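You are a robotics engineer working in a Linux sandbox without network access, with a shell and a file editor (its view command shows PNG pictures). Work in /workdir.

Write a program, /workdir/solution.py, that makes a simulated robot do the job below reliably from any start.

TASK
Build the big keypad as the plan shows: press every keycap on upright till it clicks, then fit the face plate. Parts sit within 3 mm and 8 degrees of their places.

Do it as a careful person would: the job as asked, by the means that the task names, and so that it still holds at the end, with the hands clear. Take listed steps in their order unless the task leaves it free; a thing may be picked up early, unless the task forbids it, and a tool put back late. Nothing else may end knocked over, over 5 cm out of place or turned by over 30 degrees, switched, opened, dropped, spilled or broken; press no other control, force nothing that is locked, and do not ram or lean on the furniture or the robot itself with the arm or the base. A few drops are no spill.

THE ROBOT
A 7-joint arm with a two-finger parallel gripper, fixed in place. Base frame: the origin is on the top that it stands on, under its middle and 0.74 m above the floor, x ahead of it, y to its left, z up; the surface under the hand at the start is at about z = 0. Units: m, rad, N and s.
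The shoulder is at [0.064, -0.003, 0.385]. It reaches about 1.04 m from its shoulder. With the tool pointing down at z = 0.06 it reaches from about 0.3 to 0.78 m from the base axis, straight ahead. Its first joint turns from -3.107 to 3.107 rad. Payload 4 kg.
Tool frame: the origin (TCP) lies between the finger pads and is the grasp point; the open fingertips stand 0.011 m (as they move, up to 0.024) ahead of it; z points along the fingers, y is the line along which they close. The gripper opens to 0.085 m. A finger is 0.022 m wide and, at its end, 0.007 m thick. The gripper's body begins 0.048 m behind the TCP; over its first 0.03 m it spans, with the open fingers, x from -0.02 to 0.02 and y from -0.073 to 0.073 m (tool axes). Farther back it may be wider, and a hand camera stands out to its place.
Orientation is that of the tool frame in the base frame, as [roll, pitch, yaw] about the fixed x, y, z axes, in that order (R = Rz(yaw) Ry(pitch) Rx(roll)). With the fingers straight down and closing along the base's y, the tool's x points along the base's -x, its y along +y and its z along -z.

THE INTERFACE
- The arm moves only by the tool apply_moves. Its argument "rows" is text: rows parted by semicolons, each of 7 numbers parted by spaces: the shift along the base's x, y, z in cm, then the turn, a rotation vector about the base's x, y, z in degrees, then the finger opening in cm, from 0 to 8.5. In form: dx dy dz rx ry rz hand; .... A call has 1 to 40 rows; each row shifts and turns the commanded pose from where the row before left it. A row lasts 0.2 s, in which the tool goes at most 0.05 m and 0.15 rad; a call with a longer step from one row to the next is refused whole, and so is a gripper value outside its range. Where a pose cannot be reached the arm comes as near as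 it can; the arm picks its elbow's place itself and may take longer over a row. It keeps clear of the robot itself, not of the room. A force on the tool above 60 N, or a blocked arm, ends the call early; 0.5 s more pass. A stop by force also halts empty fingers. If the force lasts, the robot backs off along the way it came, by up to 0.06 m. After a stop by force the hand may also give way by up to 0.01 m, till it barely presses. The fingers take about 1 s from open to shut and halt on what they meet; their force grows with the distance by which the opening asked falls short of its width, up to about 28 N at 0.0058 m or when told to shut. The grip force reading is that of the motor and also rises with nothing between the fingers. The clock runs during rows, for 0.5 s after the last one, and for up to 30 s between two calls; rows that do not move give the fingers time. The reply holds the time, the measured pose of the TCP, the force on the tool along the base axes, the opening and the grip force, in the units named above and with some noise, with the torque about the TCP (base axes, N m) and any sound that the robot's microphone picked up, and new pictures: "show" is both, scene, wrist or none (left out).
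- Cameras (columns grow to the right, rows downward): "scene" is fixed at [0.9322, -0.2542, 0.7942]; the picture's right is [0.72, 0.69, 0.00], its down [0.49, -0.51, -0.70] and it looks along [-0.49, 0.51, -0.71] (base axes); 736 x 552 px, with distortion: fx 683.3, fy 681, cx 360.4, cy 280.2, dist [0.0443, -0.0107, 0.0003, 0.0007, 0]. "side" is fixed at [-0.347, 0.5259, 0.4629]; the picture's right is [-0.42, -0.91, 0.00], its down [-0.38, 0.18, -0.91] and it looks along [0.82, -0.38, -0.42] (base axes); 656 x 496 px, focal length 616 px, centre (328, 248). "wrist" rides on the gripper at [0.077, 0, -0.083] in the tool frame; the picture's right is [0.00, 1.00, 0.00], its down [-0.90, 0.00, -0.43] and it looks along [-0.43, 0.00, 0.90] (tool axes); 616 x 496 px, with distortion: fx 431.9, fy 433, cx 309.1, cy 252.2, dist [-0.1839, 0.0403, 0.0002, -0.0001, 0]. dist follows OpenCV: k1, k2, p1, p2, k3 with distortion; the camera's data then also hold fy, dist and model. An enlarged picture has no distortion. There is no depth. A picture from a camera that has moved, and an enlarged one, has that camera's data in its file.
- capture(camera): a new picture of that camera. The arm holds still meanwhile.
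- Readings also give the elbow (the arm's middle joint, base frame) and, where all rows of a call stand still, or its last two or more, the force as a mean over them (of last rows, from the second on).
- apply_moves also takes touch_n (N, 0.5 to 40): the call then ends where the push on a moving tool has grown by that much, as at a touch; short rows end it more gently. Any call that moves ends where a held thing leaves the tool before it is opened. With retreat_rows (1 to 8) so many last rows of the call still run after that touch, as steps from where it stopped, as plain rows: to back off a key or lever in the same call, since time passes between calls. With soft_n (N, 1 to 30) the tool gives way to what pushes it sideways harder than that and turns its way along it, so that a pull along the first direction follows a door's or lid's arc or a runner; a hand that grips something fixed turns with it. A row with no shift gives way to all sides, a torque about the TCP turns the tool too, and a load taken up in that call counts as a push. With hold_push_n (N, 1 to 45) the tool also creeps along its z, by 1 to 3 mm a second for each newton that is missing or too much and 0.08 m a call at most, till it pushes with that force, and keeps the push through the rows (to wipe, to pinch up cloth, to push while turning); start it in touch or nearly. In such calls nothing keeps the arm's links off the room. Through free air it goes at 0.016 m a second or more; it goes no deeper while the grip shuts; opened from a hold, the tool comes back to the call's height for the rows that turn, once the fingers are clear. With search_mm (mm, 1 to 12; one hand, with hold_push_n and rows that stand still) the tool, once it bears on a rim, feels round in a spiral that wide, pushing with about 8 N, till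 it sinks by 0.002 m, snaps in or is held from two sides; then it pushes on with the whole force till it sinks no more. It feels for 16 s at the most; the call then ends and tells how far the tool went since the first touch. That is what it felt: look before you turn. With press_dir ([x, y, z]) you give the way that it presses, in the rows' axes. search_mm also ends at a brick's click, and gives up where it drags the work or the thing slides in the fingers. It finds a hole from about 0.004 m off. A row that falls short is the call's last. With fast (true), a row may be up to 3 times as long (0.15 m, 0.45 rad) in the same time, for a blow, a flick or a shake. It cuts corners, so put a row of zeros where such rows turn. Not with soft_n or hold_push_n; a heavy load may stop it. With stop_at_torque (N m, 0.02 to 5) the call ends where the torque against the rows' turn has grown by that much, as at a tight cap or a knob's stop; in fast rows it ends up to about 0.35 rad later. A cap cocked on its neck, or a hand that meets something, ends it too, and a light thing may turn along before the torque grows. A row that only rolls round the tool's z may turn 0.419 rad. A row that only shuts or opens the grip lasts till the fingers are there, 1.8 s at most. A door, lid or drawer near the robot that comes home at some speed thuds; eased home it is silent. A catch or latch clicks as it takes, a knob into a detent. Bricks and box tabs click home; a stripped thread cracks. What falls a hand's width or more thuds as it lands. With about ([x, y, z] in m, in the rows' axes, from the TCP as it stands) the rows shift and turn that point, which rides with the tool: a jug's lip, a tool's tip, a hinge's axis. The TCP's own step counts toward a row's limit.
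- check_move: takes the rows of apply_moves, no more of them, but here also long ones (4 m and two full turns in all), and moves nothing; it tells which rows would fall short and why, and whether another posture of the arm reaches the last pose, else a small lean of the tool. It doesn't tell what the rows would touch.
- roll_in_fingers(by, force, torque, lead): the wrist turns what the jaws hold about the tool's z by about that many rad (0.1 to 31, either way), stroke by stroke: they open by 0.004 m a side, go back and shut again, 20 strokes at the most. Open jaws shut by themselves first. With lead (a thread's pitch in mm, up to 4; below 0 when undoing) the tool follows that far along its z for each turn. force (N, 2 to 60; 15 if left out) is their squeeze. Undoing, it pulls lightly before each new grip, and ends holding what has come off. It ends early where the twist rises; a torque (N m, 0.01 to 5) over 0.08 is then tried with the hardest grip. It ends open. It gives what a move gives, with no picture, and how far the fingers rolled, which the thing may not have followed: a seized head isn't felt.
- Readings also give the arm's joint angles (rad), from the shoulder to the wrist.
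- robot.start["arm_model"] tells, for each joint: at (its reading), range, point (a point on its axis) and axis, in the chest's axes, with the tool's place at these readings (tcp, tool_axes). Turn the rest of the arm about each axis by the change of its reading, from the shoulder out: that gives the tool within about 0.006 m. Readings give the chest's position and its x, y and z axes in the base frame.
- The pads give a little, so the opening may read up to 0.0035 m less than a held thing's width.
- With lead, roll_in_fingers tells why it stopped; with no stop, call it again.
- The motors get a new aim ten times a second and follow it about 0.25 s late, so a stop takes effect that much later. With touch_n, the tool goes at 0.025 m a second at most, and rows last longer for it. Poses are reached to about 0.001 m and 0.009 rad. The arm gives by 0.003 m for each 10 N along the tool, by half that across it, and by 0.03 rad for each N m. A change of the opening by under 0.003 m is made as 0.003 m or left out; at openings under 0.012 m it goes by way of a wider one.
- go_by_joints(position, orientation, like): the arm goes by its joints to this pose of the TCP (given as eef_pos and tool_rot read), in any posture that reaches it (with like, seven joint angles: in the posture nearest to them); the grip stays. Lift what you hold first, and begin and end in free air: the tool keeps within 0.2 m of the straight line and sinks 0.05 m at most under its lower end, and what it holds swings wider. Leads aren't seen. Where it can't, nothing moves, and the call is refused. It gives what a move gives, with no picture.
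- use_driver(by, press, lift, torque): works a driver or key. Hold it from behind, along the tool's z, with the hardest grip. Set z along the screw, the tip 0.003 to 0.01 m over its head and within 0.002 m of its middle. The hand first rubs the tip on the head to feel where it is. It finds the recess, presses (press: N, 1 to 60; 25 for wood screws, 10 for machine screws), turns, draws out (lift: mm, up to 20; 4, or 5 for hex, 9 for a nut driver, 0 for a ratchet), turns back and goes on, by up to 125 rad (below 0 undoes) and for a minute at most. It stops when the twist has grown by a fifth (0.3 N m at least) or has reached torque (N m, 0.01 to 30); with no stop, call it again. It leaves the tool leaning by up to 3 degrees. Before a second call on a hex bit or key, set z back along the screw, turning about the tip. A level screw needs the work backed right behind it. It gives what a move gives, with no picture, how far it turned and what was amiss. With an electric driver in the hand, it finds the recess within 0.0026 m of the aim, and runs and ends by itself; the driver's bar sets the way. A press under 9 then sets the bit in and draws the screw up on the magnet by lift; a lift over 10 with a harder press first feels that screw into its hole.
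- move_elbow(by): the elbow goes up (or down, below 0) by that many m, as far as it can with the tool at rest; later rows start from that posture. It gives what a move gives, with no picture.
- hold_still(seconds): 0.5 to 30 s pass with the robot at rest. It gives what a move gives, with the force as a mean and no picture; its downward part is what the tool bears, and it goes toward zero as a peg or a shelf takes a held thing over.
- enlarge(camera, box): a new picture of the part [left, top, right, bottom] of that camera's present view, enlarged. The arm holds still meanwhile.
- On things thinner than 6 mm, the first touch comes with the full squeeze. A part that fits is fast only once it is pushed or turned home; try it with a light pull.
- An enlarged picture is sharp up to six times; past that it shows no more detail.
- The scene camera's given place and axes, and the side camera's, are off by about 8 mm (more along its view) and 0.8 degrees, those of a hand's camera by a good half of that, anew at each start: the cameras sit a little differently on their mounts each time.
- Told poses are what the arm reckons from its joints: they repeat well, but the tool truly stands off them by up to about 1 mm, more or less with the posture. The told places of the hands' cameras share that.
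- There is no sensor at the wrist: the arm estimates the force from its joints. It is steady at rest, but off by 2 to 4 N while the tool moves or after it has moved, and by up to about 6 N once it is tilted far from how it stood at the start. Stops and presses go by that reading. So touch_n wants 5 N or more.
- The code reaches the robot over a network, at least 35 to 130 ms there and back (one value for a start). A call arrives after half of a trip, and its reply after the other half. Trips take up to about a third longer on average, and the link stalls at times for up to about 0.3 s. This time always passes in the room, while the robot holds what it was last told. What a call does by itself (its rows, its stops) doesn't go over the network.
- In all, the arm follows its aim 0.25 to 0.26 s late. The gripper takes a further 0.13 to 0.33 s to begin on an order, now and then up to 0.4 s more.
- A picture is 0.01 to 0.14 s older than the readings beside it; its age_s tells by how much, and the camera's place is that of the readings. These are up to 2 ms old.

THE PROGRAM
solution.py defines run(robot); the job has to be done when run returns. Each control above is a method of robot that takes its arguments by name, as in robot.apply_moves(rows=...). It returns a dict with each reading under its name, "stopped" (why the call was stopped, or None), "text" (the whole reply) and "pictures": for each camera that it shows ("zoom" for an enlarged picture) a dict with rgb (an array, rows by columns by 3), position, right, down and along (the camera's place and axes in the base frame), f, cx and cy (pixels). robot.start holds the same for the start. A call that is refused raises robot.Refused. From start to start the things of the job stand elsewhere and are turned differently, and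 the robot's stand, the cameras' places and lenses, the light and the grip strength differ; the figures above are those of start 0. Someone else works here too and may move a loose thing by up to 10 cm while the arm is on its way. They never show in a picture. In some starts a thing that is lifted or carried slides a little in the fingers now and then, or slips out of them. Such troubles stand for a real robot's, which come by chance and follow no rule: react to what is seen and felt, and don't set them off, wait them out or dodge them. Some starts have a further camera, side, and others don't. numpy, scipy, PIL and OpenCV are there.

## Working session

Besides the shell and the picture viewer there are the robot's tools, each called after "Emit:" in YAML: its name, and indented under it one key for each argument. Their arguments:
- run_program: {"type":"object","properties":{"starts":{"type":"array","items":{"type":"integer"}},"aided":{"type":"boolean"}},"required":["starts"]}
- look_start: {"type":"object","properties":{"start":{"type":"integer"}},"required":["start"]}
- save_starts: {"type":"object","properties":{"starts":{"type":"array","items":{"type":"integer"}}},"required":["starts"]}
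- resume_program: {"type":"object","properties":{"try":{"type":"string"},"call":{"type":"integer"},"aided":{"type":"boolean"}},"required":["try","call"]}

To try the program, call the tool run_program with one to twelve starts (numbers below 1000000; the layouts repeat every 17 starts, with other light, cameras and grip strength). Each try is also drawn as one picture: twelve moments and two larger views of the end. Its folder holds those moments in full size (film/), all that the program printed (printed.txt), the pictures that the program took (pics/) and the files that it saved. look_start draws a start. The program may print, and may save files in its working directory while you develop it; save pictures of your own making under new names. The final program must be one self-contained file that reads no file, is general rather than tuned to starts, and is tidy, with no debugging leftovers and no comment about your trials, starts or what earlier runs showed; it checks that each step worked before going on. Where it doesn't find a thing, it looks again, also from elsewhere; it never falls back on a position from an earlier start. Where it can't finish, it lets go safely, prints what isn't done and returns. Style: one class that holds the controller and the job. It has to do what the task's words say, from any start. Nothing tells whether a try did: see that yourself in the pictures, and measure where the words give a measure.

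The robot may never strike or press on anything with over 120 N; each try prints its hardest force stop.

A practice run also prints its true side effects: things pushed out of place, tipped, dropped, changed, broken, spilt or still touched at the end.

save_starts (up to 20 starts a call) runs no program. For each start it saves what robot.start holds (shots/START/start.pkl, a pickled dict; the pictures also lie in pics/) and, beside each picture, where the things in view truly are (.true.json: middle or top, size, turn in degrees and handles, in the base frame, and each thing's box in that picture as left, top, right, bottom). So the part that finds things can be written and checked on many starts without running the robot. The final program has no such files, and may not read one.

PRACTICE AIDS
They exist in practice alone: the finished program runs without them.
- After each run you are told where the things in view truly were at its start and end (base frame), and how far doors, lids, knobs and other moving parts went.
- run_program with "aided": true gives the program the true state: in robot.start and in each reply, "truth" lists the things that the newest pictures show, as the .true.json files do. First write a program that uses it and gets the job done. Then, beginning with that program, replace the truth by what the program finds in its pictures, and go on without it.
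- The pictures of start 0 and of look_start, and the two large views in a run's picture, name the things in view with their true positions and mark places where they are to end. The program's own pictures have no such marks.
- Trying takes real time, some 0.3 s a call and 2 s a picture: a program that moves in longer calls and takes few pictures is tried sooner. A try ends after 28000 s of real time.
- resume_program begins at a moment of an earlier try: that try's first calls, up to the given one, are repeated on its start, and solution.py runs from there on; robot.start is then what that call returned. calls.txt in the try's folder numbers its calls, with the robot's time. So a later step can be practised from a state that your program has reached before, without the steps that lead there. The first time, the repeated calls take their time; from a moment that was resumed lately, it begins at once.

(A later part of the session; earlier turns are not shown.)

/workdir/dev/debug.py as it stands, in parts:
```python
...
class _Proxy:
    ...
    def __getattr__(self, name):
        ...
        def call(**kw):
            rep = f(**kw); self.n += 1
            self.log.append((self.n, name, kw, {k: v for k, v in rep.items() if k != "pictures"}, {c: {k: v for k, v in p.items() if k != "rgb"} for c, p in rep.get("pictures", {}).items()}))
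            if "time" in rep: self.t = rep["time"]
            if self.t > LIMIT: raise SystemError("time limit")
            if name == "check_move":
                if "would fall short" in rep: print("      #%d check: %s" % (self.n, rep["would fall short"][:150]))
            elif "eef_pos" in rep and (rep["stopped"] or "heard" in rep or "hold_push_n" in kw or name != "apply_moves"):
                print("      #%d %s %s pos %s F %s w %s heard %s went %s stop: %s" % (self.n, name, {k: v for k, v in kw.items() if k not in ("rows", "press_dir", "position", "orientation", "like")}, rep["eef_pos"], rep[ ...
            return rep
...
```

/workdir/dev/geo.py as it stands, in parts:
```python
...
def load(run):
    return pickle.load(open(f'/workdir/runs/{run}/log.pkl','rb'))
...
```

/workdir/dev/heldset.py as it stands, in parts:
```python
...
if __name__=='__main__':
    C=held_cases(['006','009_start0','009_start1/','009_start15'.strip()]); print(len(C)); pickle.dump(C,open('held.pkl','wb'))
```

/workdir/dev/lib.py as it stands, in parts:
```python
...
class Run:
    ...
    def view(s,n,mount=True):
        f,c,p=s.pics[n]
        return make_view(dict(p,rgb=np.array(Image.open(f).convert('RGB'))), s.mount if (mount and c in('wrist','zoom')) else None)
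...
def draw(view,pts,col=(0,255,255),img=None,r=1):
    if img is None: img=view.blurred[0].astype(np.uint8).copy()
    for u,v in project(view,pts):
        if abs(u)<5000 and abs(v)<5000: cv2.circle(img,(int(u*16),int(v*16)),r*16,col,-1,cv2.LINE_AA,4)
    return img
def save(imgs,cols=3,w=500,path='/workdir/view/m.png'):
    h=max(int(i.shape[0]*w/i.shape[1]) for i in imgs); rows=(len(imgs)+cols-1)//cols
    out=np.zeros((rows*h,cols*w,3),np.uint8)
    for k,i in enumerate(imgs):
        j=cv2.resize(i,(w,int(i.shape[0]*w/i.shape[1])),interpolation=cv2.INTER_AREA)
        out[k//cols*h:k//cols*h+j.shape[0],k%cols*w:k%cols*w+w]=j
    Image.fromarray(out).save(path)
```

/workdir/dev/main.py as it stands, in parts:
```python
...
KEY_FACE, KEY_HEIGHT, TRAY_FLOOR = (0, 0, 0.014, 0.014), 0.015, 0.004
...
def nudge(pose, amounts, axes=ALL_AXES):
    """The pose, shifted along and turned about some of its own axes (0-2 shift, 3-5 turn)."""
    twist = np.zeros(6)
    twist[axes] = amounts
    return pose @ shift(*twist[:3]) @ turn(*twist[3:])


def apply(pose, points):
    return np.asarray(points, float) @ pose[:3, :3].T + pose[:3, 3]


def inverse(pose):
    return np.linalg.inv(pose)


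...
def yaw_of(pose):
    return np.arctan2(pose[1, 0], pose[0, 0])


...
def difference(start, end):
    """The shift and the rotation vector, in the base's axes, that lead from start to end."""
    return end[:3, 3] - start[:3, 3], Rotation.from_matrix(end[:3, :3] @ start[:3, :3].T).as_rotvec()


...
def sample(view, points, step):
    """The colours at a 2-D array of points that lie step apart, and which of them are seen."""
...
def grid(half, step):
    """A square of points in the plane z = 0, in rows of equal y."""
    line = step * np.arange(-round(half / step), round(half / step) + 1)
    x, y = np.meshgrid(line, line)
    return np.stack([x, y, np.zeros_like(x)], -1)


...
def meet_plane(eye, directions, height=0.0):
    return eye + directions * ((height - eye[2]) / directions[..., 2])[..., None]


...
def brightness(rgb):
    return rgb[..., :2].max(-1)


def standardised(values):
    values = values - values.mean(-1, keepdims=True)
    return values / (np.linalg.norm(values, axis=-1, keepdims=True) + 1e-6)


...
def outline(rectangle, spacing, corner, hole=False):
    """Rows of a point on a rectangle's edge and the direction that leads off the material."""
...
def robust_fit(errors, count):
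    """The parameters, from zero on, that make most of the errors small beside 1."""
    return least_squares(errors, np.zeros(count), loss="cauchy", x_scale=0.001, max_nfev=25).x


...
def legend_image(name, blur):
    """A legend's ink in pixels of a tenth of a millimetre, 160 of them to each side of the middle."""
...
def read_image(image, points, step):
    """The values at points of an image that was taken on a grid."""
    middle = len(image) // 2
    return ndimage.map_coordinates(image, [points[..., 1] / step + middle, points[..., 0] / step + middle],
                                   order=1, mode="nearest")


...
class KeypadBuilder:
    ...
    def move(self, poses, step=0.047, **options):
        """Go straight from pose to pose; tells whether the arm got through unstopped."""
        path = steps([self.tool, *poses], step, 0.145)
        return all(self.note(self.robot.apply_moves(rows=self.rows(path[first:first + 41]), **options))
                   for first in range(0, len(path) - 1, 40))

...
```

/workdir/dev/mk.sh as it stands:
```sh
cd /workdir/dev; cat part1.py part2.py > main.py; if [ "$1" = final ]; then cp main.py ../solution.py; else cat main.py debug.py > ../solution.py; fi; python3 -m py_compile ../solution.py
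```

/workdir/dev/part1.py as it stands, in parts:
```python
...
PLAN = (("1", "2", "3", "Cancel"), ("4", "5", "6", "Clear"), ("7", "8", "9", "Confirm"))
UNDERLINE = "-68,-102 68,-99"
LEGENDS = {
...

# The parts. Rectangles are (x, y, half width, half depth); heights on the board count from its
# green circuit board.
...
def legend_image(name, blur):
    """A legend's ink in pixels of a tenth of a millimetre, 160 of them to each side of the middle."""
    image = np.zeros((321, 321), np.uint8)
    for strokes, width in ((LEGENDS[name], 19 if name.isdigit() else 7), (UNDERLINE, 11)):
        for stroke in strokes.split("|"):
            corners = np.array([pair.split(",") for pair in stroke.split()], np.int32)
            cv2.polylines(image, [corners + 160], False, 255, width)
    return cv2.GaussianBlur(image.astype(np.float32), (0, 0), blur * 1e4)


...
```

```bash
cd /workdir; grep -v -E "STOCK|^take_stock|BOARD <|track_board.*True|measure_key\(" runs/009_start1/printed.txt | sed -e 's/stop: stopped in row/ROW/; s/: the force on the tool.*//; s/heard None went None//; s/apply_moves//' | cut -c1-170 | sed -n 1,210p
```

```text
      #4 go_by_joints {} pos [0.1004, -0.3723, 0.2486] F [1.3, -1.4, -0.1] w 0.085  stop: None
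take_up_stance() #1-4 t8 -> None
      #14 move_elbow {'by': -0.05782958357839463} pos [0.2698, -0.4355, 0.1266] F [0.9, -0.8, 0.5] w 0.085  stop: None
calibrate(<271.6 -398.0 16.6|-89.8 0.0 0.0>) #7-23 t29 -> True
      #33 move_elbow {'by': -0.058590012388071155} pos [0.2032, -0.7884, 0.2075] F [0.6, -0.7, -0.7] w 0.085  stop: None
  approach([..98] 0.038) #39-41 t79 -> plan(side 1 lean 0 depth 10.5 cost 0.06)
  grasp(plan(side 1 lean 0 depth 10.5 cost 0.06) <312.1 -160.2 20.1|-86.3 0.0 0.0> 0.028) #42-46 t87 -> <-0.2 -1.1 12.7|90.0 -0.1 179.9>
pick_key(Confirm) #39-46 t87 -> <-0.2 -1.1 12.7|90.0 -0.1 179.9>
  measure_held_key(Confirm <-0.2 -1.1 12.7|90.0 -0.1 179.9>) #49-50 t90 -> None
      #55  {'touch_n': 6} pos [0.1008, -0.4807, 0.0292] F [0.8, -0.3, 1.3] w 0.0281  ROW 20
    put_down_here() #53-58 t102 -> None
  set_aside(Confirm <-0.2 -1.1 12.7|90.0 -0.1 179.9>) #50-58 t102 -> None
press_on(Confirm <-0.2 -1.1 12.7|90.0 -0.1 179.9>) #46-58 t102 -> False
  approach([..88] 0.038) #58-60 t109 -> plan(side 1 lean 0 depth 10.5 cost 0.06)
pick_key(9) #58-61 t109 -> None
  approach([..97] 0.038) #64-66 t124 -> plan(side 1 lean 0 depth 10.5 cost 0.06)
  grasp(plan(side 1 lean 0 depth 10.5 cost 0.06) <268.6 -230.4 20.2|-99.3 0.0 0.0> 0.028) #67-71 t132 -> <0.6 -0.3 13.6|90.1 -0.1 179.9>
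pick_key(9) #64-71 t132 -> <0.6 -0.3 13.6|90.1 -0.1 179.9>
  measure_held_key(9 <0.6 -0.3 13.6|90.1 -0.1 179.9>) #74-75 t135 -> None
      #80  {'touch_n': 6} pos [0.1013, -0.4006, 0.0296] F [0.9, 0.4, 0.9] w 0.0281  ROW 20
    put_down_here() #78-83 t146 -> None
  set_aside(9 <0.6 -0.3 13.6|90.1 -0.1 179.9>) #75-83 t146 -> None
press_on(9 <0.6 -0.3 13.6|90.1 -0.1 179.9>) #71-83 t146 -> False
  approach([..124] 0.038) #83-85 t154 -> plan(side 1 lean 0 depth 10.5 cost 0.08)
  grasp(plan(side 1 lean 0 depth 10.5 cost 0.08) <312.2 -220.5 20.3|-76.3 0.0 0.0> 0.028) #86-90 t162 -> <-0.3 -0.2 12.9|89.9 -0.2 179.7>
pick_key(6) #83-90 t162 -> <-0.3 -0.2 12.9|89.9 -0.2 179.7>
  measure_held_key(6 <-0.3 -0.2 12.9|89.9 -0.2 179.7>) #93-94 t164 -> None
      #99  {'touch_n': 6} pos [0.0998, -0.5601, 0.0292] F [-0.2, -0.5, 0.5] w 0.0281  ROW 20
    put_down_here() #97-102 t177 -> None
  set_aside(6 <-0.3 -0.2 12.9|89.9 -0.2 179.7>) #94-102 t177 -> None
press_on(6 <-0.3 -0.2 12.9|89.9 -0.2 179.7>) #90-102 t177 -> False
  approach([..126] 0.038) #102-104 t183 -> plan(side 1 lean 0 depth 10.5 cost 0.09)
  grasp(plan(side 1 lean 0 depth 10.5 cost 0.09) <190.7 -583.6 20.3|-96.1 0.0 0.0> 0.028) #105-109 t191 -> <0.4 -0.1 12.8|90.1 0.1 -179.7>
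pick_key(3) #102-109 t191 -> <0.4 -0.1 12.8|90.1 0.1 -179.7>
  measure_held_key(3 <0.4 -0.1 12.8|90.1 0.1 -179.7>) #112-113 t193 -> <-2.5 0.3 16.8|90.2 0.1 177.9>
      #115  {'touch_n': 11} pos [0.2946, -0.4209, 0.0714] F [0.5, -0.3, 0.9] w 0.0281  ROW 8
  slip_onto_stem(3 <-2.5 0.3 16.8|90.2 0.1 177.9>) #113-115 t198 -> False
  measure_held_key(3 <-2.5 0.3 16.8|90.2 0.1 177.9>) #119-120 t200 -> None
      #125  {'touch_n': 6} pos [0.0434, -0.3379, 0.0295] F [-0.1, -0.2, 0.2] w 0.0281  ROW 21
    put_down_here() #123-128 t213 -> None
  set_aside(3 <-2.5 0.3 16.8|90.2 0.1 177.9>) #120-128 t213 -> None
press_on(3 <0.4 -0.1 12.8|90.1 0.1 -179.7>) #109-128 t213 -> False
  approach([..138] 0.038) #128-130 t222 -> plan(side 0 lean 0 depth 10.5 cost 0.10)
  grasp(plan(side 0 lean 0 depth 10.5 cost 0.10) <99.7 -481.3 16.3|-90.6 0.0 0.0> 0.028) #131-135 t229 -> <0.3 -0.1 13.1|0.1 0.2 -179.8>
pick_key(Confirm) #128-135 t229 -> <0.3 -0.1 13.1|0.1 0.2 -179.8>
  measure_held_key(Confirm <0.3 -0.1 13.1|0.1 0.2 -179.8>) #138-139 t231 -> <-0.9 -0.1 15.2|0.2 -0.9 -179.8>
      #142  {'touch_n': 11} pos [0.2084, -0.4632, 0.0642] F [1.9, -1.5, 0.6] w 0.0281 heard snap went None ROW 9
  slip_onto_stem(Confirm <-0.9 -0.1 15.2|0.2 -0.9 -179.8>) #139-142 t238 -> True
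press_on(Confirm <0.3 -0.1 13.1|0.1 0.2 -179.8>) #135-144 t240 -> True
  approach([..124] 0.038) #144-146 t247 -> plan(side 0 lean 0 depth 10.5 cost 0.10)
  grasp(plan(side 0 lean 0 depth 10.5 cost 0.10) <44.2 -338.4 16.3|-90.0 0.0 0.0> 0.028) #147-151 t254 -> <0.3 -0.2 13.8|-0.0 -0.3 -180.0>
pick_key(3) #144-151 t254 -> <0.3 -0.2 13.8|-0.0 -0.3 -180.0>
  measure_held_key(3 <0.3 -0.2 13.8|-0.0 -0.3 -180.0>) #154-155 t257 -> <0.4 0.0 13.7|0.4 -0.1 -180.0>
      #157  {'touch_n': 11} pos [0.2925, -0.4214, 0.0655] F [0.6, -0.9, 0.2] w 0.0281  ROW 9
  slip_onto_stem(3 <0.4 0.0 13.7|0.4 -0.1 -180.0>) #155-157 t262 -> True
      #162  {'touch_n': 6} pos [0.2922, -0.4207, 0.0752] F [0.7, -0.3, 1.4] w 0.0  ROW 7
      #163  {'hold_push_n': 28} pos [0.2925, -0.421, 0.0736] F [-4.9, 6.0, 27.9] w 0.0 heard snap went None stop: None
  press_home(3) #159-164 t271 -> True
press_on(3 <0.3 -0.2 13.8|-0.0 -0.3 -180.0>) #151-164 t271 -> True
  approach([..118] 0.038) #164-166 t279 -> plan(side 0 lean 0 depth 10.5 cost 0.10)
  grasp(plan(side 0 lean 0 depth 10.5 cost 0.10) <191.2 -643.6 20.4|-83.1 0.0 0.0> 0.028) #167-171 t286 -> <0.4 -0.3 13.5|-0.1 0.1 -180.0>
pick_key(8) #164-171 t286 -> <0.4 -0.3 13.5|-0.1 0.1 -180.0>
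  measure_held_key(8 <0.4 -0.3 13.5|-0.1 0.1 -180.0>) #174-175 t289 -> <-0.5 -0.0 14.7|-0.1 -0.7 -180.0>
      #178  {'touch_n': 11} pos [0.2081, -0.379, 0.0644] F [0.4, -0.5, -2.0] w 0.0281 heard snap went None ROW 9
  slip_onto_stem(8 <-0.5 -0.0 14.7|-0.1 -0.7 -180.0>) #175-178 t295 -> True
press_on(8 <0.4 -0.3 13.5|-0.1 0.1 -180.0>) #171-180 t298 -> True
  approach([..132] 0.038) #180-182 t303 -> plan(side 0 lean 0 depth 10.5 cost 0.10)
  grasp(plan(side 0 lean 0 depth 10.5 cost 0.10) <100.5 -401.1 16.6|-90.7 0.0 0.0> 0.028) #183-187 t311 -> <-0.4 -0.7 13.0|-0.3 -0.3 -179.7>
pick_key(9) #180-187 t311 -> <-0.4 -0.7 13.0|-0.3 -0.3 -179.7>
  measure_held_key(9 <-0.4 -0.7 13.0|-0.3 -0.3 -179.7>) #190-191 t312 -> <-1.2 -0.1 15.7|0.8 -1.4 -179.7>
      #193  {'touch_n': 11} pos [0.2085, -0.4203, 0.0666] F [0.0, 0.1, -7.2] w 0.0281 heard snap went None ROW 9
  slip_onto_stem(9 <-1.2 -0.1 15.7|0.8 -1.4 -179.7>) #191-193 t317 -> True
press_on(9 <-0.4 -0.7 13.0|-0.3 -0.3 -179.7>) #187-195 t321 -> True
  approach([..136] 0.038) #195-197 t326 -> plan(side 0 lean 0 depth 10.5 cost 0.10)
  grasp(plan(side 0 lean 0 depth 10.5 cost 0.10) <99.0 -560.9 16.4|-90.8 0.0 0.0> 0.028) #198-202 t333 -> <-0.5 0.7 13.0|0.2 0.0 179.9>
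pick_key(6) #195-202 t333 -> <-0.5 0.7 13.0|0.2 0.0 179.9>
  measure_held_key(6 <-0.5 0.7 13.0|0.2 0.0 179.9>) #205-206 t336 -> <-0.1 -0.2 12.5|-0.3 0.4 179.9>
      #208  {'touch_n': 11} pos [0.2496, -0.422, 0.0653] F [0.6, -0.4, 0.8] w 0.0281  ROW 8
  slip_onto_stem(6 <-0.1 -0.2 12.5|-0.3 0.4 179.9>) #206-208 t341 -> True
      #213  {'touch_n': 6} pos [0.2502, -0.4209, 0.0751] F [-0.1, -1.5, 1.0] w 0.0  ROW 7
      #214  {'hold_push_n': 28} pos [0.2504, -0.4206, 0.0735] F [-3.3, 5.3, 27.9] w 0.0 heard snap went None stop: None
  press_home(6) #210-215 t350 -> True
press_on(6 <-0.5 0.7 13.0|0.2 0.0 179.9>) #202-215 t350 -> True
  approach([..78] 0.038) #215-217 t358 -> plan(side 1 lean 0 depth 10.5 cost 0.10)
  grasp(plan(side 1 lean 0 depth 10.5 cost 0.10) <193.6 -703.5 20.4|-92.2 0.0 0.0> 0.028) #218-222 t365 -> <-0.9 -0.0 13.7|90.1 -0.1 179.8>
pick_key(Cancel) #215-222 t365 -> <-0.9 -0.0 13.7|90.1 -0.1 179.8>
  measure_held_key(Cancel <-0.9 -0.0 13.7|90.1 -0.1 179.8>) #225-226 t368 -> <-3.6 0.2 16.8|90.2 -0.1 177.8>
      #228  {'touch_n': 11} pos [0.2937, -0.4632, 0.0706] F [-0.7, -0.2, -0.1] w 0.0281  ROW 9
  slip_onto_stem(Cancel <-3.6 0.2 16.8|90.2 -0.1 177.8>) #226-228 t373 -> True
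      #233  {'touch_n': 6} pos [0.2914, -0.4641, 0.0752] F [0.0, 0.4, 1.0] w 0.0  ROW 7
      #234  {'hold_push_n': 28} pos [0.2914, -0.4643, 0.0735] F [-4.6, 6.9, 28.4] w 0.0 heard snap went None stop: None
  press_home(Cancel) #230-235 t382 -> True
press_on(Cancel <-0.9 -0.0 13.7|90.1 -0.1 179.8>) #222-235 t382 -> True
  approach([..92] 0.038) #235-237 t389 -> plan(side 2 lean 0 depth 10.5 cost 0.13)
  grasp(plan(side 2 lean 0 depth 10.5 cost 0.13) <312.2 -100.7 20.1|-178.3 0.0 0.0> 0.028) #238-242 t396 -> <0.2 -0.1 12.8|-179.9 0.2 -179.8>
pick_key(1) #235-242 t396 -> <0.2 -0.1 12.8|-179.9 0.2 -179.8>
  measure_held_key(1 <0.2 -0.1 12.8|-179.9 0.2 -179.8>) #245-246 t401 -> <-1.0 0.6 13.9|-179.3 0.9 -179.8>
      #248  {'touch_n': 11} pos [0.292, -0.337, 0.0648] F [-0.3, 0.5, 0.7] w 0.0281  ROW 9
  slip_onto_stem(1 <-1.0 0.6 13.9|-179.3 0.9 -179.8>) #246-248 t406 -> True
      #253  {'touch_n': 6} pos [0.2923, -0.3372, 0.0752] F [0.3, -0.3, 0.5] w 0.0  ROW 7
      #254  {'hold_push_n': 28} pos [0.2925, -0.3374, 0.0733] F [-4.1, 3.6, 28.0] w 0.0 heard snap went None stop: None
  press_home(1) #250-255 t416 -> True
press_on(1 <0.2 -0.1 12.8|-179.9 0.2 -179.8>) #242-255 t416 -> True
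      #256 move_elbow {'by': -0.0774479732233182} pos [0.2926, -0.337, 0.1111] F [0.8, -1.6, 0.3] w 0.0  stop: None
  approach([..96] 0.038) #255-258 t424 -> plan(side 1 lean -5 depth 10.5 cost 0.15)
  grasp(plan(side 1 lean -5 depth 10.5 cost 0.15) <312.3 -40.6 20.1|-96.4 0.0 0.0> 0.028) #259-265 t434 -> <-0.7 0.3 13.5|89.7 0.1 -174.8>
pick_key(4) #255-265 t434 -> <-0.7 0.3 13.5|89.7 0.1 -174.8>
  measure_held_key(4 <-0.7 0.3 13.5|89.7 0.1 -174.8>) #268-269 t437 -> None
      #274  {'touch_n': 6} pos [0.1014, -0.4786, 0.0296] F [0.4, -0.4, 0.9] w 0.0281  ROW 19
    put_down_here() #272-277 t450 -> None
  set_aside(4 <-0.7 0.3 13.5|89.7 0.1 -174.8>) #269-277 t450 -> None
press_on(4 <-0.7 0.3 13.5|89.7 0.1 -174.8>) #265-277 t450 -> False
  approach([..138] 0.038) #277-279 t455 -> plan(side 0 lean 0 depth 10.5 cost 0.11)
  grasp(plan(side 0 lean 0 depth 10.5 cost 0.11) <98.8 -478.1 16.5|-91.2 0.0 0.0> 0.028) #280-284 t463 -> <-0.8 0.9 13.4|0.0 0.0 180.0>
pick_key(4) #277-284 t463 -> <-0.8 0.9 13.4|0.0 0.0 180.0>
  track_board(view) #287-287 t465 -> False
  find_board_again() #287-290 t468 -> True
  measure_held_key(4 <-0.8 0.9 13.4|0.0 0.0 180.0>) #293-294 t470 -> <-2.0 0.1 16.1|0.3 -2.5 180.0>
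      #296  {'touch_n': 11} pos [0.2497, -0.3386, 0.0721] F [0.5, -0.2, -0.8] w 0.0281  ROW 7
  slip_onto_stem(4 <-2.0 0.1 16.1|0.3 -2.5 180.0>) #294-296 t475 -> False
  track_board(view) #300-300 t477 -> False
  find_board_again() #300-303 t480 -> True
  measure_held_key(4 <-2.0 0.1 16.1|0.3 -2.5 180.0>) #306-307 t482 -> <0.0 0.1 13.0|0.6 0.4 180.0>
      #309  {'touch_n': 11} pos [0.2501, -0.3378, 0.0659] F [0.7, -0.6, 0.8] w 0.0281  ROW 9
  slip_onto_stem(4 <0.0 0.1 13.0|0.6 0.4 180.0>) #307-309 t487 -> True
      #314  {'touch_n': 6} pos [0.2496, -0.3369, 0.0749] F [0.5, -1.8, 1.3] w 0.0  ROW 7
      #315  {'hold_push_n': 28} pos [0.2497, -0.3371, 0.0737] F [-4.0, 3.4, 29.1] w 0.0 heard snap went None stop: None
  press_home(4) #311-316 t497 -> True
press_on(4 <-0.8 0.9 13.4|0.0 0.0 180.0>) #284-316 t497 -> True
  approach([..70] 0.038) #316-318 t503 -> plan(side 0 lean -10 depth 10.5 cost 0.23)
  grasp(plan(side 0 lean -10 depth 10.5 cost 0.23) <240.3 -160.6 19.8|-6.3 0.0 0.0> 0.028) #319-323 t510 -> <0.1 0.1 14.6|-0.2 9.9 -180.0>
pick_key(2) #316-323 t510 -> <0.1 0.1 14.6|-0.2 9.9 -180.0>
  measure_held_key(2 <0.1 0.1 14.6|-0.2 9.9 -180.0>) #326-327 t514 -> <-1.8 0.1 15.7|-0.2 9.1 -179.9>
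      #329  {'touch_n': 11} pos [0.2921, -0.3826, 0.0664] F [-0.5, -0.7, 1.0] w 0.0281  ROW 10
  slip_onto_stem(2 <-1.8 0.1 15.7|-0.2 9.1 -179.9>) #327-329 t519 -> True
      #334  {'touch_n': 6} pos [0.2921, -0.3787, 0.075] F [0.1, -0.3, 1.0] w 0.0  ROW 7
      #335  {'hold_push_n': 28} pos [0.2926, -0.3789, 0.0736] F [-4.2, 5.4, 28.8] w 0.0 heard snap went None stop: None
  press_home(2) #331-336 t529 -> True
press_on(2 <0.1 0.1 14.6|-0.2 9.9 -180.0>) #323-336 t529 -> True
  approach([..52] 0.038) #336-338 t536 -> plan(side 1 lean -15 depth 10.5 cost 0.31)
  grasp(plan(side 1 lean -15 depth 10.5 cost 0.31) <240.7 -40.4 19.9|-82.3 0.0 0.0> 0.028) #339-345 t545 -> <0.6 -0.0 15.7|89.8 -0.3 -164.8>
pick_key(7) #336-345 t545 -> <0.6 -0.0 15.7|89.8 -0.3 -164.8>
      #346 move_elbow {'by': -0.08241780596446957} pos [0.2565, -0.038, 0.097] F [1.0, -0.5, 0.1] w 0.0281  stop: None
  measure_held_key(7 <0.6 -0.0 15.7|89.8 -0.3 -164.8>) #349-350 t550 -> None
      #355  {'touch_n': 6} pos [0.103, -0.4794, 0.0313] F [0.6, -0.3, 0.5] w 0.0281  ROW 20
    put_down_here() #353-358 t563 -> None
  set_aside(7 <0.6 -0.0 15.7|89.8 -0.3 -164.8>) #350-358 t563 -> None
press_on(7 <0.6 -0.0 15.7|89.8 -0.3 -164.8>) #345-358 t563 -> False
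  approach([..138] 0.038) #358-360 t568 -> plan(side 0 lean 0 depth 10.5 cost 0.10)
  grasp(plan(side 0 lean 0 depth 10.5 cost 0.10) <98.0 -480.0 16.3|-90.8 0.0 0.0> 0.028) #361-365 t575 -> <0.2 -0.3 13.2|0.4 0.0 179.9>
pick_key(7) #358-365 t575 -> <0.2 -0.3 13.2|0.4 0.0 179.9>
  track_board(view) #368-368 t578 -> False
  find_board_again() #368-371 t580 -> True
  measure_held_key(7 <0.2 -0.3 13.2|0.4 0.0 179.9>) #374-375 t583 -> <-0.5 -0.1 14.7|0.6 -1.9 179.9>
      #377  {'touch_n': 11} pos [0.2075, -0.3362, 0.0656] F [1.6, 0.6, 2.3] w 0.0281  ROW 9
  slip_onto_stem(7 <-0.5 -0.1 14.7|0.6 -1.9 179.9>) #375-377 t588 -> True
      #382  {'touch_n': 6} pos [0.2078, -0.3376, 0.075] F [1.0, 0.6, 1.7] w 0.0  ROW 7
      #383  {'hold_push_n': 28} pos [0.208, -0.3374, 0.0736] F [-3.3, 4.8, 27.8] w 0.0 heard snap went None stop: None
  press_home(7) #379-384 t597 -> True
press_on(7 <0.2 -0.3 13.2|0.4 0.0 179.9>) #365-384 t597 -> True
  approach([..56] 0.038) #384-386 t602 -> plan(side 1 lean -15 depth 10.5 cost 0.31)
  grasp(plan(side 1 lean -15 depth 10.5 cost 0.31) <240.2 -100.7 19.8|-95.3 0.0 0.0> 0.028) #387-391 t610 -> <0.8 0.3 14.8|89.8 0.1 -165.0>
pick_key(Clear) #384-391 t610 -> <0.8 0.3 14.8|89.8 0.1 -165.0>
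  measure_held_key(Clear <0.8 0.3 14.8|89.8 0.1 -165.0>) #394-395 t613 -> None
      #400  {'touch_n': 6} pos [0.1037, -0.4782, 0.0306] F [2.1, -0.5, 0.9] w 0.0281  ROW 19
    put_down_here() #398-403 t626 -> None
  set_aside(Clear <0.8 0.3 14.8|89.8 0.1 -165.0>) #395-403 t626 -> None
press_on(Clear <0.8 0.3 14.8|89.8 0.1 -165.0>) #391-403 t626 -> False
  approach([..138] 0.038) #403-405 t630 -> plan(side 0 lean 0 depth 10.5 cost 0.10)
  grasp(plan(side 0 lean 0 depth 10.5 cost 0.10) <99.2 -478.4 16.1|-90.9 0.0 0.0> 0.028) #406-410 t638 -> <0.6 -0.2 13.8|0.1 0.2 -179.7>
pick_key(Clear) #403-410 t638 -> <0.6 -0.2 13.8|0.1 0.2 -179.7>
  measure_held_key(Clear <0.6 -0.2 13.8|0.1 0.2 -179.7>) #413-414 t640 -> <-0.2 0.3 15.0|0.2 -0.5 -179.7>
      #416  {'touch_n': 11} pos [0.25, -0.4627, 0.0659] F [0.5, -1.5, 1.4] w 0.0281  ROW 9
  slip_onto_stem(Clear <-0.2 0.3 15.0|0.2 -0.5 -179.7>) #414-416 t645 -> True
      #421  {'touch_n': 6} pos [0.2495, -0.4628, 0.0751] F [0.4, 0.3, 1.0] w 0.0  ROW 7
      #422  {'hold_push_n': 28} pos [0.2496, -0.4626, 0.0733] F [-5.2, 6.9, 26.9] w 0.0 heard snap went None stop: None
  press_home(Clear) #418-423 t655 -> True
press_on(Clear <0.6 -0.2 13.8|0.1 0.2 -179.7>) #410-423 t655 -> True
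  approach([..32] 0.038) #423-425 t659 -> plan(side 3 lean 15 depth 10.5 cost 0.47)
  grasp(plan(side 3 lean 15 depth 10.5 cost 0.47) <193.9 -763.4 20.8|4.0 0.0 0.0> 0.028) #426-430 t667 -> <-0.7 -0.1 15.6|-90.1 0.1 -164.7>
pick_key(5) #423-430 t667 -> <-0.7 -0.1 15.6|-90.1 0.1 -164.7>
      #431 move_elbow {'by': 0.033177529024636665} pos [0.1924, -0.7488, 0.0975] F [0.9, -1.0, -0.1] w 0.0281  stop: None
  measure_held_key(5 <-0.7 -0.1 15.6|-90.1 0.1 -164.7>) #434-435 t674 -> None
      #440  {'touch_n': 6} pos [0.1026, -0.5589, 0.0322] F [0.5, -1.1, 1.2] w 0.0281  ROW 20
    put_down_here() #438-443 t687 -> None
  set_aside(5 <-0.7 -0.1 15.6|-90.1 0.1 -164.7>) #435-443 t687 -> None
press_on(5 <-0.7 -0.1 15.6|-90.1 0.1 -164.7>) #430-443 t687 -> False
  approach([..136] 0.038) #443-445 t692 -> plan(side 0 lean 0 depth 10.5 cost 0.10)
  grasp(plan(side 0 lean 0 depth 10.5 cost 0.10) <99.6 -559.2 16.3|-90.3 0.0 0.0> 0.028) #446-450 t699 -> <0.0 -0.1 13.0|0.2 0.1 180.0>
pick_key(5) #443-450 t699 -> <0.0 -0.1 13.0|0.2 0.1 180.0>
  track_board(view) #453-453 t702 -> False
  find_board_again() #453-456 t705 -> True
  track_board(view) #459-459 t707 -> False
  find_board_again() #459-462 t710 -> True
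  measure_held_key(5 <0.0 -0.1 13.0|0.2 0.1 180.0>) #464-465 t713 -> <0.0 -0.2 13.7|0.0 -0.2 180.0>
      #467  {'touch_n': 11} pos [0.2498, -0.379, 0.0636] F [1.4, -1.7, -2.3] w 0.0281 heard snap went None ROW 10
  slip_onto_stem(5 <0.0 -0.2 13.7|0.0 -0.2 180.0>) #465-467 t718 -> True
press_on(5 <0.0 -0.1 13.0|0.2 0.1 180.0>) #450-469 t720 -> True
      #474 move_elbow {'by': -0.06229579205121294} pos [0.2364, -0.3706, 0.1512] F [1.8, -0.6, -0.5] w 0.0846  stop: None
check_keys() #469-482 t734 -> [Cancel Confirm 4 2 Clear 8 1 3]
  approach([..138] 0.038) #485-487 t750 -> plan(side 0 lean 0 depth 10.5 cost 0.50)
      #491  {'touch_n': 6} pos [0.2075, -0.4201, 0.0667] F [0.5, 0.0, 0.7] w 0.0382  ROW 5
  grasp(plan(side 0 lean 0 depth 10.5 cost 0.50) <207.8 -420.8 51.0|-90.3 0.0 0.0> 0.028) #488-494 t759 -> <0.2 -0.1 16.8|0.0 0.0 179.9>
pick_key(9) #485-494 t759 -> <0.2 -0.1 16.8|0.0 0.0 179.9>
  measure_held_key(9 <0.2 -0.1 16.8|0.0 0.0 179.9>) #497-498 t760 -> <0.1 -0.4 17.2|2.6 3.4 179.9>
      #501  {'touch_n': 11} pos [0.2055, -0.4177, 0.0691] F [-0.7, -1.5, -4.3] w 0.0281  ROW 9
  slip_onto_stem(9 <0.1 -0.4 17.2|2.6 3.4 179.9>) #498-501 t766 -> True
      #506  {'touch_n': 6} pos [0.2072, -0.4152, 0.0739] F [0.8, -0.4, 1.1] w 0.0  ROW 7
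      #507  {'hold_push_n': 28} pos [0.2073, -0.4152, 0.0736] F [-1.5, 6.9, 27.0] w 0.0  stop: None
      #508  {'hold_push_n': 37} pos [0.2074, -0.4151, 0.0735] F [-2.5, 8.9, 36.0] w 0.0  stop: None
```

```bash
cd /workdir/dev; cat > t11.py <<'E'
from lib import *
C=pickle.load(open('held.pkl','rb'))
imgs=[]
for i in [0,5,12,14,17,20,23,26,29,32,35,37]:
    r,name,h,n,v,t=C[i]
    p=t@h
    e=outline(KEY_FACE,0.002,0)[:,:3]
    img=draw(v,apply(p,e))
    cv2.putText(img,'%d %s %s'%(i,r,name),(10,30),0,0.9,(255,0,0),2)
    imgs.append(img)
save(imgs,4,380)
E
python3 t11.py; python3 refine.py | tail -15 | cut -c1-400
```

```text
'1' : '-30,49 37,100 28,5 27,-55' [[-71.5, -101.7], [69.4, -98.6]] [22.4 11.3  1. ] 0.056->0.036
'2' : '-2,104 48,103 68,78 55,37 -46,-33 47,-51' [[-70.3, -101.7], [69.6, -98.8]] [21.5 12.1  1. ] 0.056->0.046
'3' : '-39,95 6,113 35,89 31,49 -4,39 41,15 37,-27 2,-49 -43,-28' [[-69.9, -101.7], [69.1, -98.7]] [19.9 13.   1. ] 0.060->0.055
'4' : '-27,104 -36,67 -33,4 23,5 | 23,55 30,-55' [[-68.4, -101.7], [69.3, -98.7]] [22.5 12.   1. ] 0.058->0.038
'5' : '38,88 -21,92 -22,36 25,32 44,0 33,-28 -2,-47 -32,-23' [[-68.9, -101.5], [70.5, -98.7]] [21.1 13.   1. ] 0.060->0.047
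'6' : '27,80 1,47 -25,-20 -16,-45 23,-48 42,-10 30,12 -10,21' [[-68.7, -101.9], [69.6, -98.6]] [18.2 12.7  1. ] 0.045->0.039
'7' : '-25,89 34,70 13,2 10,-52 | -7,30 46,27' [[-69.3, -102.2], [68.9, -98.9]] [16.3 12.   1. ] 0.068->0.029
'8' : '6,21 -35,74 -18,99 32,98 43,66 -41,-11 -28,-58 23,-52 43,-24 8,29' [[-68.9, -101.7], [69.6, -98.8]] [18.3 12.6  1. ] 0.070->0.062
'9' : '45,23 -2,25 -10,67 14,94 66,94 34,-67' [[-68.8, -101.7], [68.4, -98.8]] [20.5 13.9  1. ] 0.063->0.055
'Cancel' : '-77,41 -106,40 -114,13 -102,-12 -79,-8 | -35,-5 -57,-4 -54,24 -34,28 -34,-8 | -16,-14 -14,22 7,19 9,-14 | 55,28 31,22 31,-6 56,-7 | 77,0 90,12 67,15 69,-17 90,-13 | 105,50 104,-18 120,-14' [[-69.0, -101.6], [68.6, -98.7]] [ 6.2 12.2  1.2] 0.067->0.048
'Clear' : '-56,52 -92,52 -109,17 -97,-17 -63,-13 | -48,60 -41,-21 -16,-10 | -19,-1 15,19 -2,34 -19,16 -6,-22 20,-9 | 61,-29 35,-26 38,8 60,11 63,-32 | 92,-27 91,7 113,11' [[-68.6, -101.7], [67.4, -98.7]] [ 8.7 12.6  1.1] 0.084->0.055
'Confirm' : '-85,36 -110,35 -119,11 -110,-11 -86,-6 | -64,28 -73,4 -60,-9 -46,7 -55,29 | -37,-5 -38,23 -18,19 -17,-5 | 5,-4 4,37 16,40 | -2,21 12,21 | 29,32 28,-4 | 49,-11 43,21 61,24 | 79,-6 80,26 99,24 100,-6 | 101,21 121,24 123,-9' [[-68.9, -101.8], [69.2, -98.6]] [ 8.  13.5  1.1] 0.082->0.065
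```

View /workdir/view/m.png

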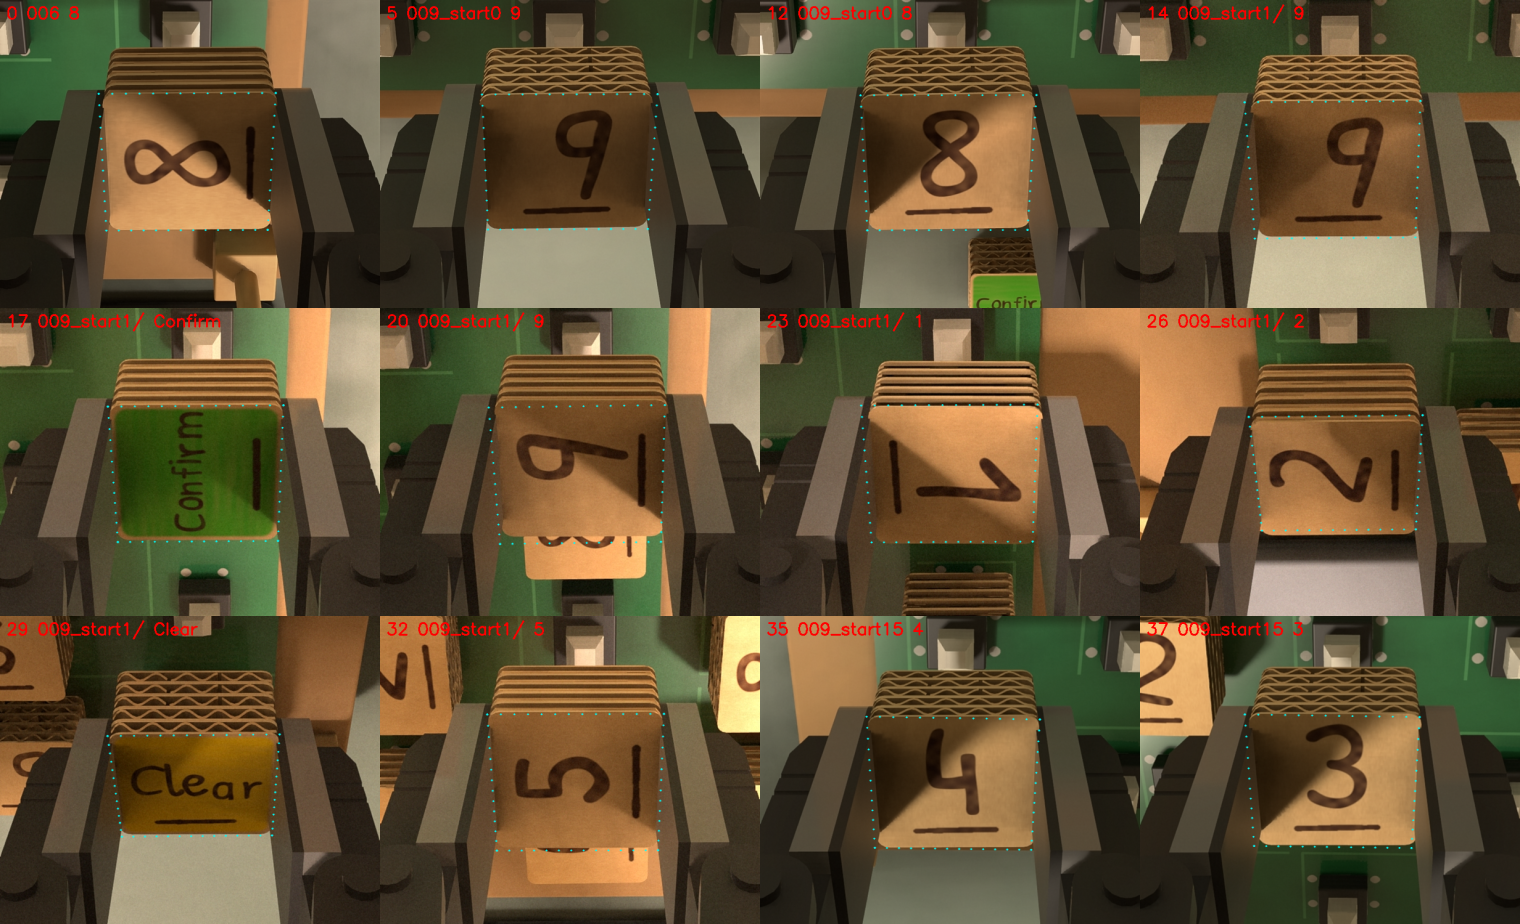

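```bash
cd /workdir/dev; python3 - <<'E'
import re
s=open('part1.py').read()
a=s.index('UNDERLINE ='); b=s.index('# The parts. Rectangles')
s=s[:a]+'''UNDERLINE = "-69,-102 69,-99"
LEGENDS = {
    "1": "-30,49 37,100 28,5 27,-55",
    "2": "-2,104 48,103 68,78 55,37 -46,-33 47,-51",
    "3": "-39,95 6,113 35,89 31,49 -4,39 41,15 37,-27 2,-49 -43,-28",
    "4": "-27,104 -36,67 -33,4 23,5 | 23,55 30,-55",
    "5": "38,88 -21,92 -22,36 25,32 44,0 33,-28 -2,-47 -32,-23",
    "6": "27,80 1,47 -25,-20 -16,-45 23,-48 42,-10 30,12 -10,21",
    "7": "-25,89 34,70 13,2 10,-52 | -7,30 46,27",
    "8": "6,21 -35,74 -18,99 32,98 43,66 -41,-11 -28,-58 23,-52 43,-24 8,29",
    "9": "45,23 -2,25 -10,67 14,94 66,94 34,-67",
    "Cancel": "-77,41 -106,40 -114,13 -102,-12 -79,-8 | -35,-5 -57,-4 -54,24 -34,28 -34,-8 | "
              "-16,-14 -14,22 7,19 9,-14 | 55,28 31,22 31,-6 56,-7 | "
              "77,0 90,12 67,15 69,-17 90,-13 | 105,50 104,-18 120,-14",
    "Clear": "-56,52 -92,52 -109,17 -97,-17 -63,-13 | -48,60 -41,-21 -16,-10 | "
             "-19,-1 15,19 -2,34 -19,16 -6,-22 20,-9 | 61,-29 35,-26 38,8 60,11 63,-32 | "
             "92,-27 91,7 113,11",
    "Confirm": "-85,36 -110,35 -119,11 -110,-11 -86,-6 | -64,28 -73,4 -60,-9 -46,7 -55,29 | "
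               "-37,-5 -38,23 -18,19 -17,-5 | 5,-4 4,37 16,40 | -2,21 12,21 | 29,32 28,-4 | "
               "49,-11 43,21 61,24 | 79,-6 80,26 99,24 100,-6 | 101,21 121,24 123,-9",
}

'''+s[b:]
s=s.replace('(LEGENDS[name], 19 if name.isdigit() else 7), (UNDERLINE, 11)','(LEGENDS[name], 19 if name.isdigit() else 7), (UNDERLINE, 12)')
open('part1.py','w').write(s)
E
sh mk.sh; cat refine.py; cat t9.py; cat t7.py; python3 -c "
import pickle
F=pickle.load(open('faces2.pkl','rb')); print(type(F),len(F))"
```

```text
from lib import *
F=pickle.load(open('faces2.pkl','rb'))
P=grid(0.0134,0.0002)[...,:2]*1e4
def render(strokes,w):
    d=np.full(P.shape[:2],1e9)
    for s in strokes:
        for a,b in zip(s,s[1:]):
            t=np.clip(((P-a)@(b-a))/((b-a)@(b-a)),0,1); d=np.minimum(d,np.linalg.norm(P-a-t[...,None]*(b-a),axis=-1))
    return cv2.GaussianBlur(np.clip((w/2-d)/2+0.5,0,1),(0,0),1.5)
def parse(t): return [np.array([p.split(',') for p in s.split()],float) for s in t.split('|')]
ims=[]
for name in LEGENDS:
    ink=np.mean([ink_image(c,0.0001,0.00025) for c,_ in F[name]],0); ink=read_image(ink,np.dstack([P/1e4,P[...,0]*0]),1e-4)
    ink/=np.percentile(ink[ink>0.3*ink.max()],85)
    S=parse(LEGENDS[name])+parse(UNDERLINE); x0=np.concatenate([s.ravel() for s in S]); idx=np.cumsum([s.size for s in S])[:-1]
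    def un(x): return [a.reshape(-1,2) for a in np.split(x[:-3],idx)]
    def img(x): s=un(x); return x[-1]*np.maximum(render(s[:-1],x[-3]),render(s[-1:],x[-2]))
    xx=np.r_[x0,19 if name.isdigit() else 7,11,1]
    r=least_squares(lambda x:np.r_[(img(x)-ink).ravel(),(x-xx)*0.05],xx,diff_step=None,max_nfev=12)
    s=un(r.x); print(repr(name),':',repr(' | '.join(' '.join('%d,%d'%tuple(np.rint(p)) for p in q) for q in s[:-1])),s[-1].round(1).tolist(),r.x[-3:].round(1),'%.3f->%.3f'%(np.std(img(xx)-ink),np.std(img(r.x)-ink)))
from t6 import *
R=Run('006')
def show(a,b):
    cmd=None
    for n,name,kw,rep,_ in R.log[a-1:b]:
        if name!='apply_moves': continue
        r=np.array([x.split() for x in kw['rows'].split(';')],float); d=r.sum(0)
        print(n,len(r),'cmd',(d[:3]*10).round(1),d[3:6].round(2),'->',fmt(tool_of(rep)),rep['wrist_force'],kw.get('touch_n'),bool(rep['stopped']))
show(37,51); show(91,95); show(101,103)
# deviation of joint-linear swings
for n in (45,37,380,1420,30):
    q=np.array([e for e in R.log[:n] if 'joint angles' in e[3]][-1][3]['joint angles']); T=fk(q)[0]; qs=[q]
    for i in range(12):
        for sw in (0.1,0):
            Tc,J=jac(q); _,p,a=fk(q); free=np.linalg.svd(J)[2][-1]; line=(p[5]-p[1])/np.linalg.norm(p[5]-p[1])
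            q=q+np.linalg.pinv(J)@np.concatenate(difference(Tc,T))+free*sw/((free[:3]@a[:3])@line)
        qs.append(q)
    print(n,[ (i,j,(1000*(fk((qs[i]+qs[j])/2)[0][:3,3]-T[:3,3])).round().tolist()) for i,j in((0,3),(0,6),(3,9),(0,12))], fk(qs[-1])[1][3].round(2))
from lib import *
R=Run('006')
ims=[]
for n in (14,18,22):
    n=min(R.pics,key=lambda k:abs(k-n)); v=R.view(n); eye=(inverse(R.board)@v.camera)[:3,3]
    for name in ('1','5','Confirm'):
        x,y=SEATS[name]; c=project(v,apply(R.board,[(x,y,0.004)]))[0].astype(int)
        im=cv2.resize(v.blurred[0].astype(np.uint8),None,fx=6,fy=6,interpolation=cv2.INTER_CUBIC)
        for z,h,col in((0,0.007,(255,0,0)),(0.005,0.007,(0,255,255))):
            for u,w in project(v,apply(R.board@shift(x,y,z),outline((0,0,h,h),0.0015,0)[:,:3])): cv2.circle(im,(int(u*6+2.5),int(w*6+2.5)),1,col,-1)
        ims.append(im[max(0,c[1]*6-150):c[1]*6+150,max(0,c[0]*6-150):c[0]*6+150])
save([i for i in ims if i.shape[:2]==(300,300)][:8],4,300)
<class 'dict'> 12
```

```bash
cd /workdir/dev; cat > t12.py <<'E'
from lib import *
import itertools
C=pickle.load(open('held.pkl','rb'))
def ink2(colours, step, blur, rad):
    light = cv2.GaussianBlur(brightness(colours), (0, 0), 0.6)
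    size = 2 * round(rad / step) + 1
    paper = cv2.morphologyEx(light, cv2.MORPH_CLOSE, cv2.getStructuringElement(cv2.MORPH_ELLIPSE, (size, size)))
    return cv2.GaussianBlur((paper - light) / (paper + 10), (0, 0), blur / step)
def fit2(view,name,pose,axes,rad,step,blur,near,scale=20):
    ink = ink2(sample(view, apply(pose, grid(0.02, step)), step)[0], step, blur,rad)
    eye = (inverse(pose) @ view.camera)[:3, 3]
    pixel = np.linalg.norm(eye) / view.matrix[0, 0]
    points = grid(0.0135,0.0005).reshape(-1,3)
    points = points[(read_image(legend_image(name,near),points,1e-4)>25)&(np.abs(points).max(1)<0.0128)]
    legend = standardised(read_image(legend_image(name, round(np.hypot(blur*1.2, 0.7 * pixel), 4)), points, 1e-4))
    def mismatch(amounts):
        sights = apply(nudge(np.eye(4), amounts, axes), points) - eye
        return standardised(read_image(ink, meet_plane(eye, sights), step)) - legend
    def errors(amounts):
        return np.r_[mismatch(amounts) * scale,  amounts / np.array([0.02] * 3 + [0.3] * 3)[axes]]
    amounts = robust_fit(errors, len(axes))
    return nudge(pose, amounts, axes), 1-np.sum(mismatch(amounts) ** 2) / 2
if __name__=='__main__':
  for rad,step,blur,near in [(0.003,0.0005,0.0005,0.001),(0.002,0.00025,0.0003,0.001),(0.002,0.00025,0.0003,0.0006),(0.0025,0.00025,0.0003,0.0008),(0.002,0.00025,0.0002,0.0006)]:
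    D=[];S=[]
    for r,name,h,n,v,t in C:
        across=np.abs(h[1,:2]).argmax(); axes=[0,1,2,3+across]
        p=t@h
        for _ in range(2): p,s=fit2(v,name,p,axes,rad,step,blur,near)
        d,w=difference(h,inverse(t)@p); D.append(np.r_[d*1000,np.degrees(w)[1]]); S.append(s)
    D=np.array(D); print(rad,step,blur,near,'mean',D.mean(0).round(2),'std',D.std(0).round(2),'max',np.abs(D).max(0).round(1),'score min %.2f med %.2f'%(min(S),np.median(S)))
  for c,d,s in zip(C,D,S): print(c[0],c[1],round(yaw_of(c[2])/1.57),d.round(1),round(s,2))
E
python3 t12.py
```

```text
0.003 0.0005 0.0005 0.001 mean [0.16 0.29 0.14 0.02] std [0.71 0.5  0.75 0.63] max [2.4 1.5 2.4 2.3] score min 0.80 med 0.96
0.002 0.00025 0.0003 0.001 mean [-0.14  0.24  0.52 -0.2 ] std [1.82 0.47 2.32 1.71] max [10.1  1.5 13.6  9.7] score min 0.66 med 0.96
0.002 0.00025 0.0003 0.0006 mean [ 0.01  0.24  0.32 -0.2 ] std [1.83 0.46 2.34 1.69] max [10.2  1.5 13.8  9.6] score min 0.61 med 0.95
0.0025 0.00025 0.0003 0.0008 mean [-0.11  0.25  0.48 -0.22] std [1.96 0.47 2.52 1.9 ] max [11.2  1.4 15.1 11.1] score min 0.61 med 0.96
0.002 0.00025 0.0002 0.0006 mean [0.15 0.22 0.14 0.07] std [0.84 0.48 0.92 0.67] max [2.5 1.5 3.1 2. ] score min 0.44 med 0.95
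006 8 0 [-0.2  0.5  0.4  0.1] 0.93
006 Cancel 0 [-0.2  0.1  0.4 -0.2] 0.91
006 3 0 [ 0.7  0.7  0.5 -0.9] 0.95
006 2 0 [-0.   0.2 -0.3 -0.4] 0.9
006 6 0 [ 0.9  0.2 -0.9  0.2] 0.94
009_start0 9 1 [ 0.4 -0.4 -0.2  0.2] 0.95
009_start0 Confirm 1 [-0.1 -0.1 -0.2  0.6] 0.93
009_start0 6 1 [ 0.8  0.6 -0.1  0.3] 0.95
009_start0 4 1 [ 2.  -0.3 -2.   1.5] 0.95
009_start0 2 0 [-0.5  0.7  0.1 -0.5] 0.96
009_start0 3 1 [ 0.2  0.9 -0.1  0.4] 0.94
009_start0 Cancel 1 [ 0.2 -0.2  0.5  0.4] 0.93
009_start0 8 1 [ 0.3  0.  -0.   0.1] 0.88
009_start1/ Confirm 1 [-1.8 -0.6  2.6 -0.2] 0.44
009_start1/ 9 1 [0.3 0.7 0.  0.4] 0.95
009_start1/ 6 1 [-0.2  0.2  0.4  0.3] 0.94
009_start1/ 3 1 [ 0.2  0.6 -0.1  0.3] 0.94
009_start1/ Confirm 0 [-0.  -0.   0.4 -0. ] 0.96
009_start1/ 3 0 [ 0.1  0.2 -0.1 -0.4] 0.95
009_start1/ 8 0 [-0.1  0.1  0.3  0.2] 0.94
009_start1/ 9 0 [ 0.5  0.5  1.  -0.6] 0.94
009_start1/ 6 0 [-0.2 -1.   0.3 -0. ] 0.97
009_start1/ Cancel 1 [-0.3  0.3  0.   0.4] 0.94
009_start1/ 1 -2 [-0.6  0.8  0.3 -2. ] 0.96
009_start1/ 4 1 [-0.1 -0.1  0.7 -0.2] 0.96
009_start1/ 4 0 [ 0.7 -1.   0.3  0.6] 0.97
009_start1/ 2 0 [-1.  -0.1 -0.1 -0.6] 0.97
009_start1/ 7 1 [-2.3  0.3  3.1 -1. ] 0.95
009_start1/ 7 0 [ 0.7  0.1 -0.5  1.6] 0.95
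009_start1/ Clear 1 [ 0.1 -0.   0.4  0.1] 0.95
009_start1/ Clear 0 [0.1 0.4 0.1 0.1] 0.95
009_start1/ 5 -1 [-0.7  0.4  0.7  0.1] 0.93
009_start1/ 5 0 [ 0.1 -0.1  0.6 -0.6] 0.96
009_start15 9 1 [ 1.3  1.5 -0.8  0.2] 0.95
009_start15 6 1 [0.7 0.6 0.2 0. ] 0.95
009_start15 4 1 [ 2.5  0.3 -2.6  1.7] 0.95
009_start15 2 0 [1.  0.6 0.2 0.4] 0.95
009_start15 3 1 [0.3 0.6 0.2 0.1] 0.93
```

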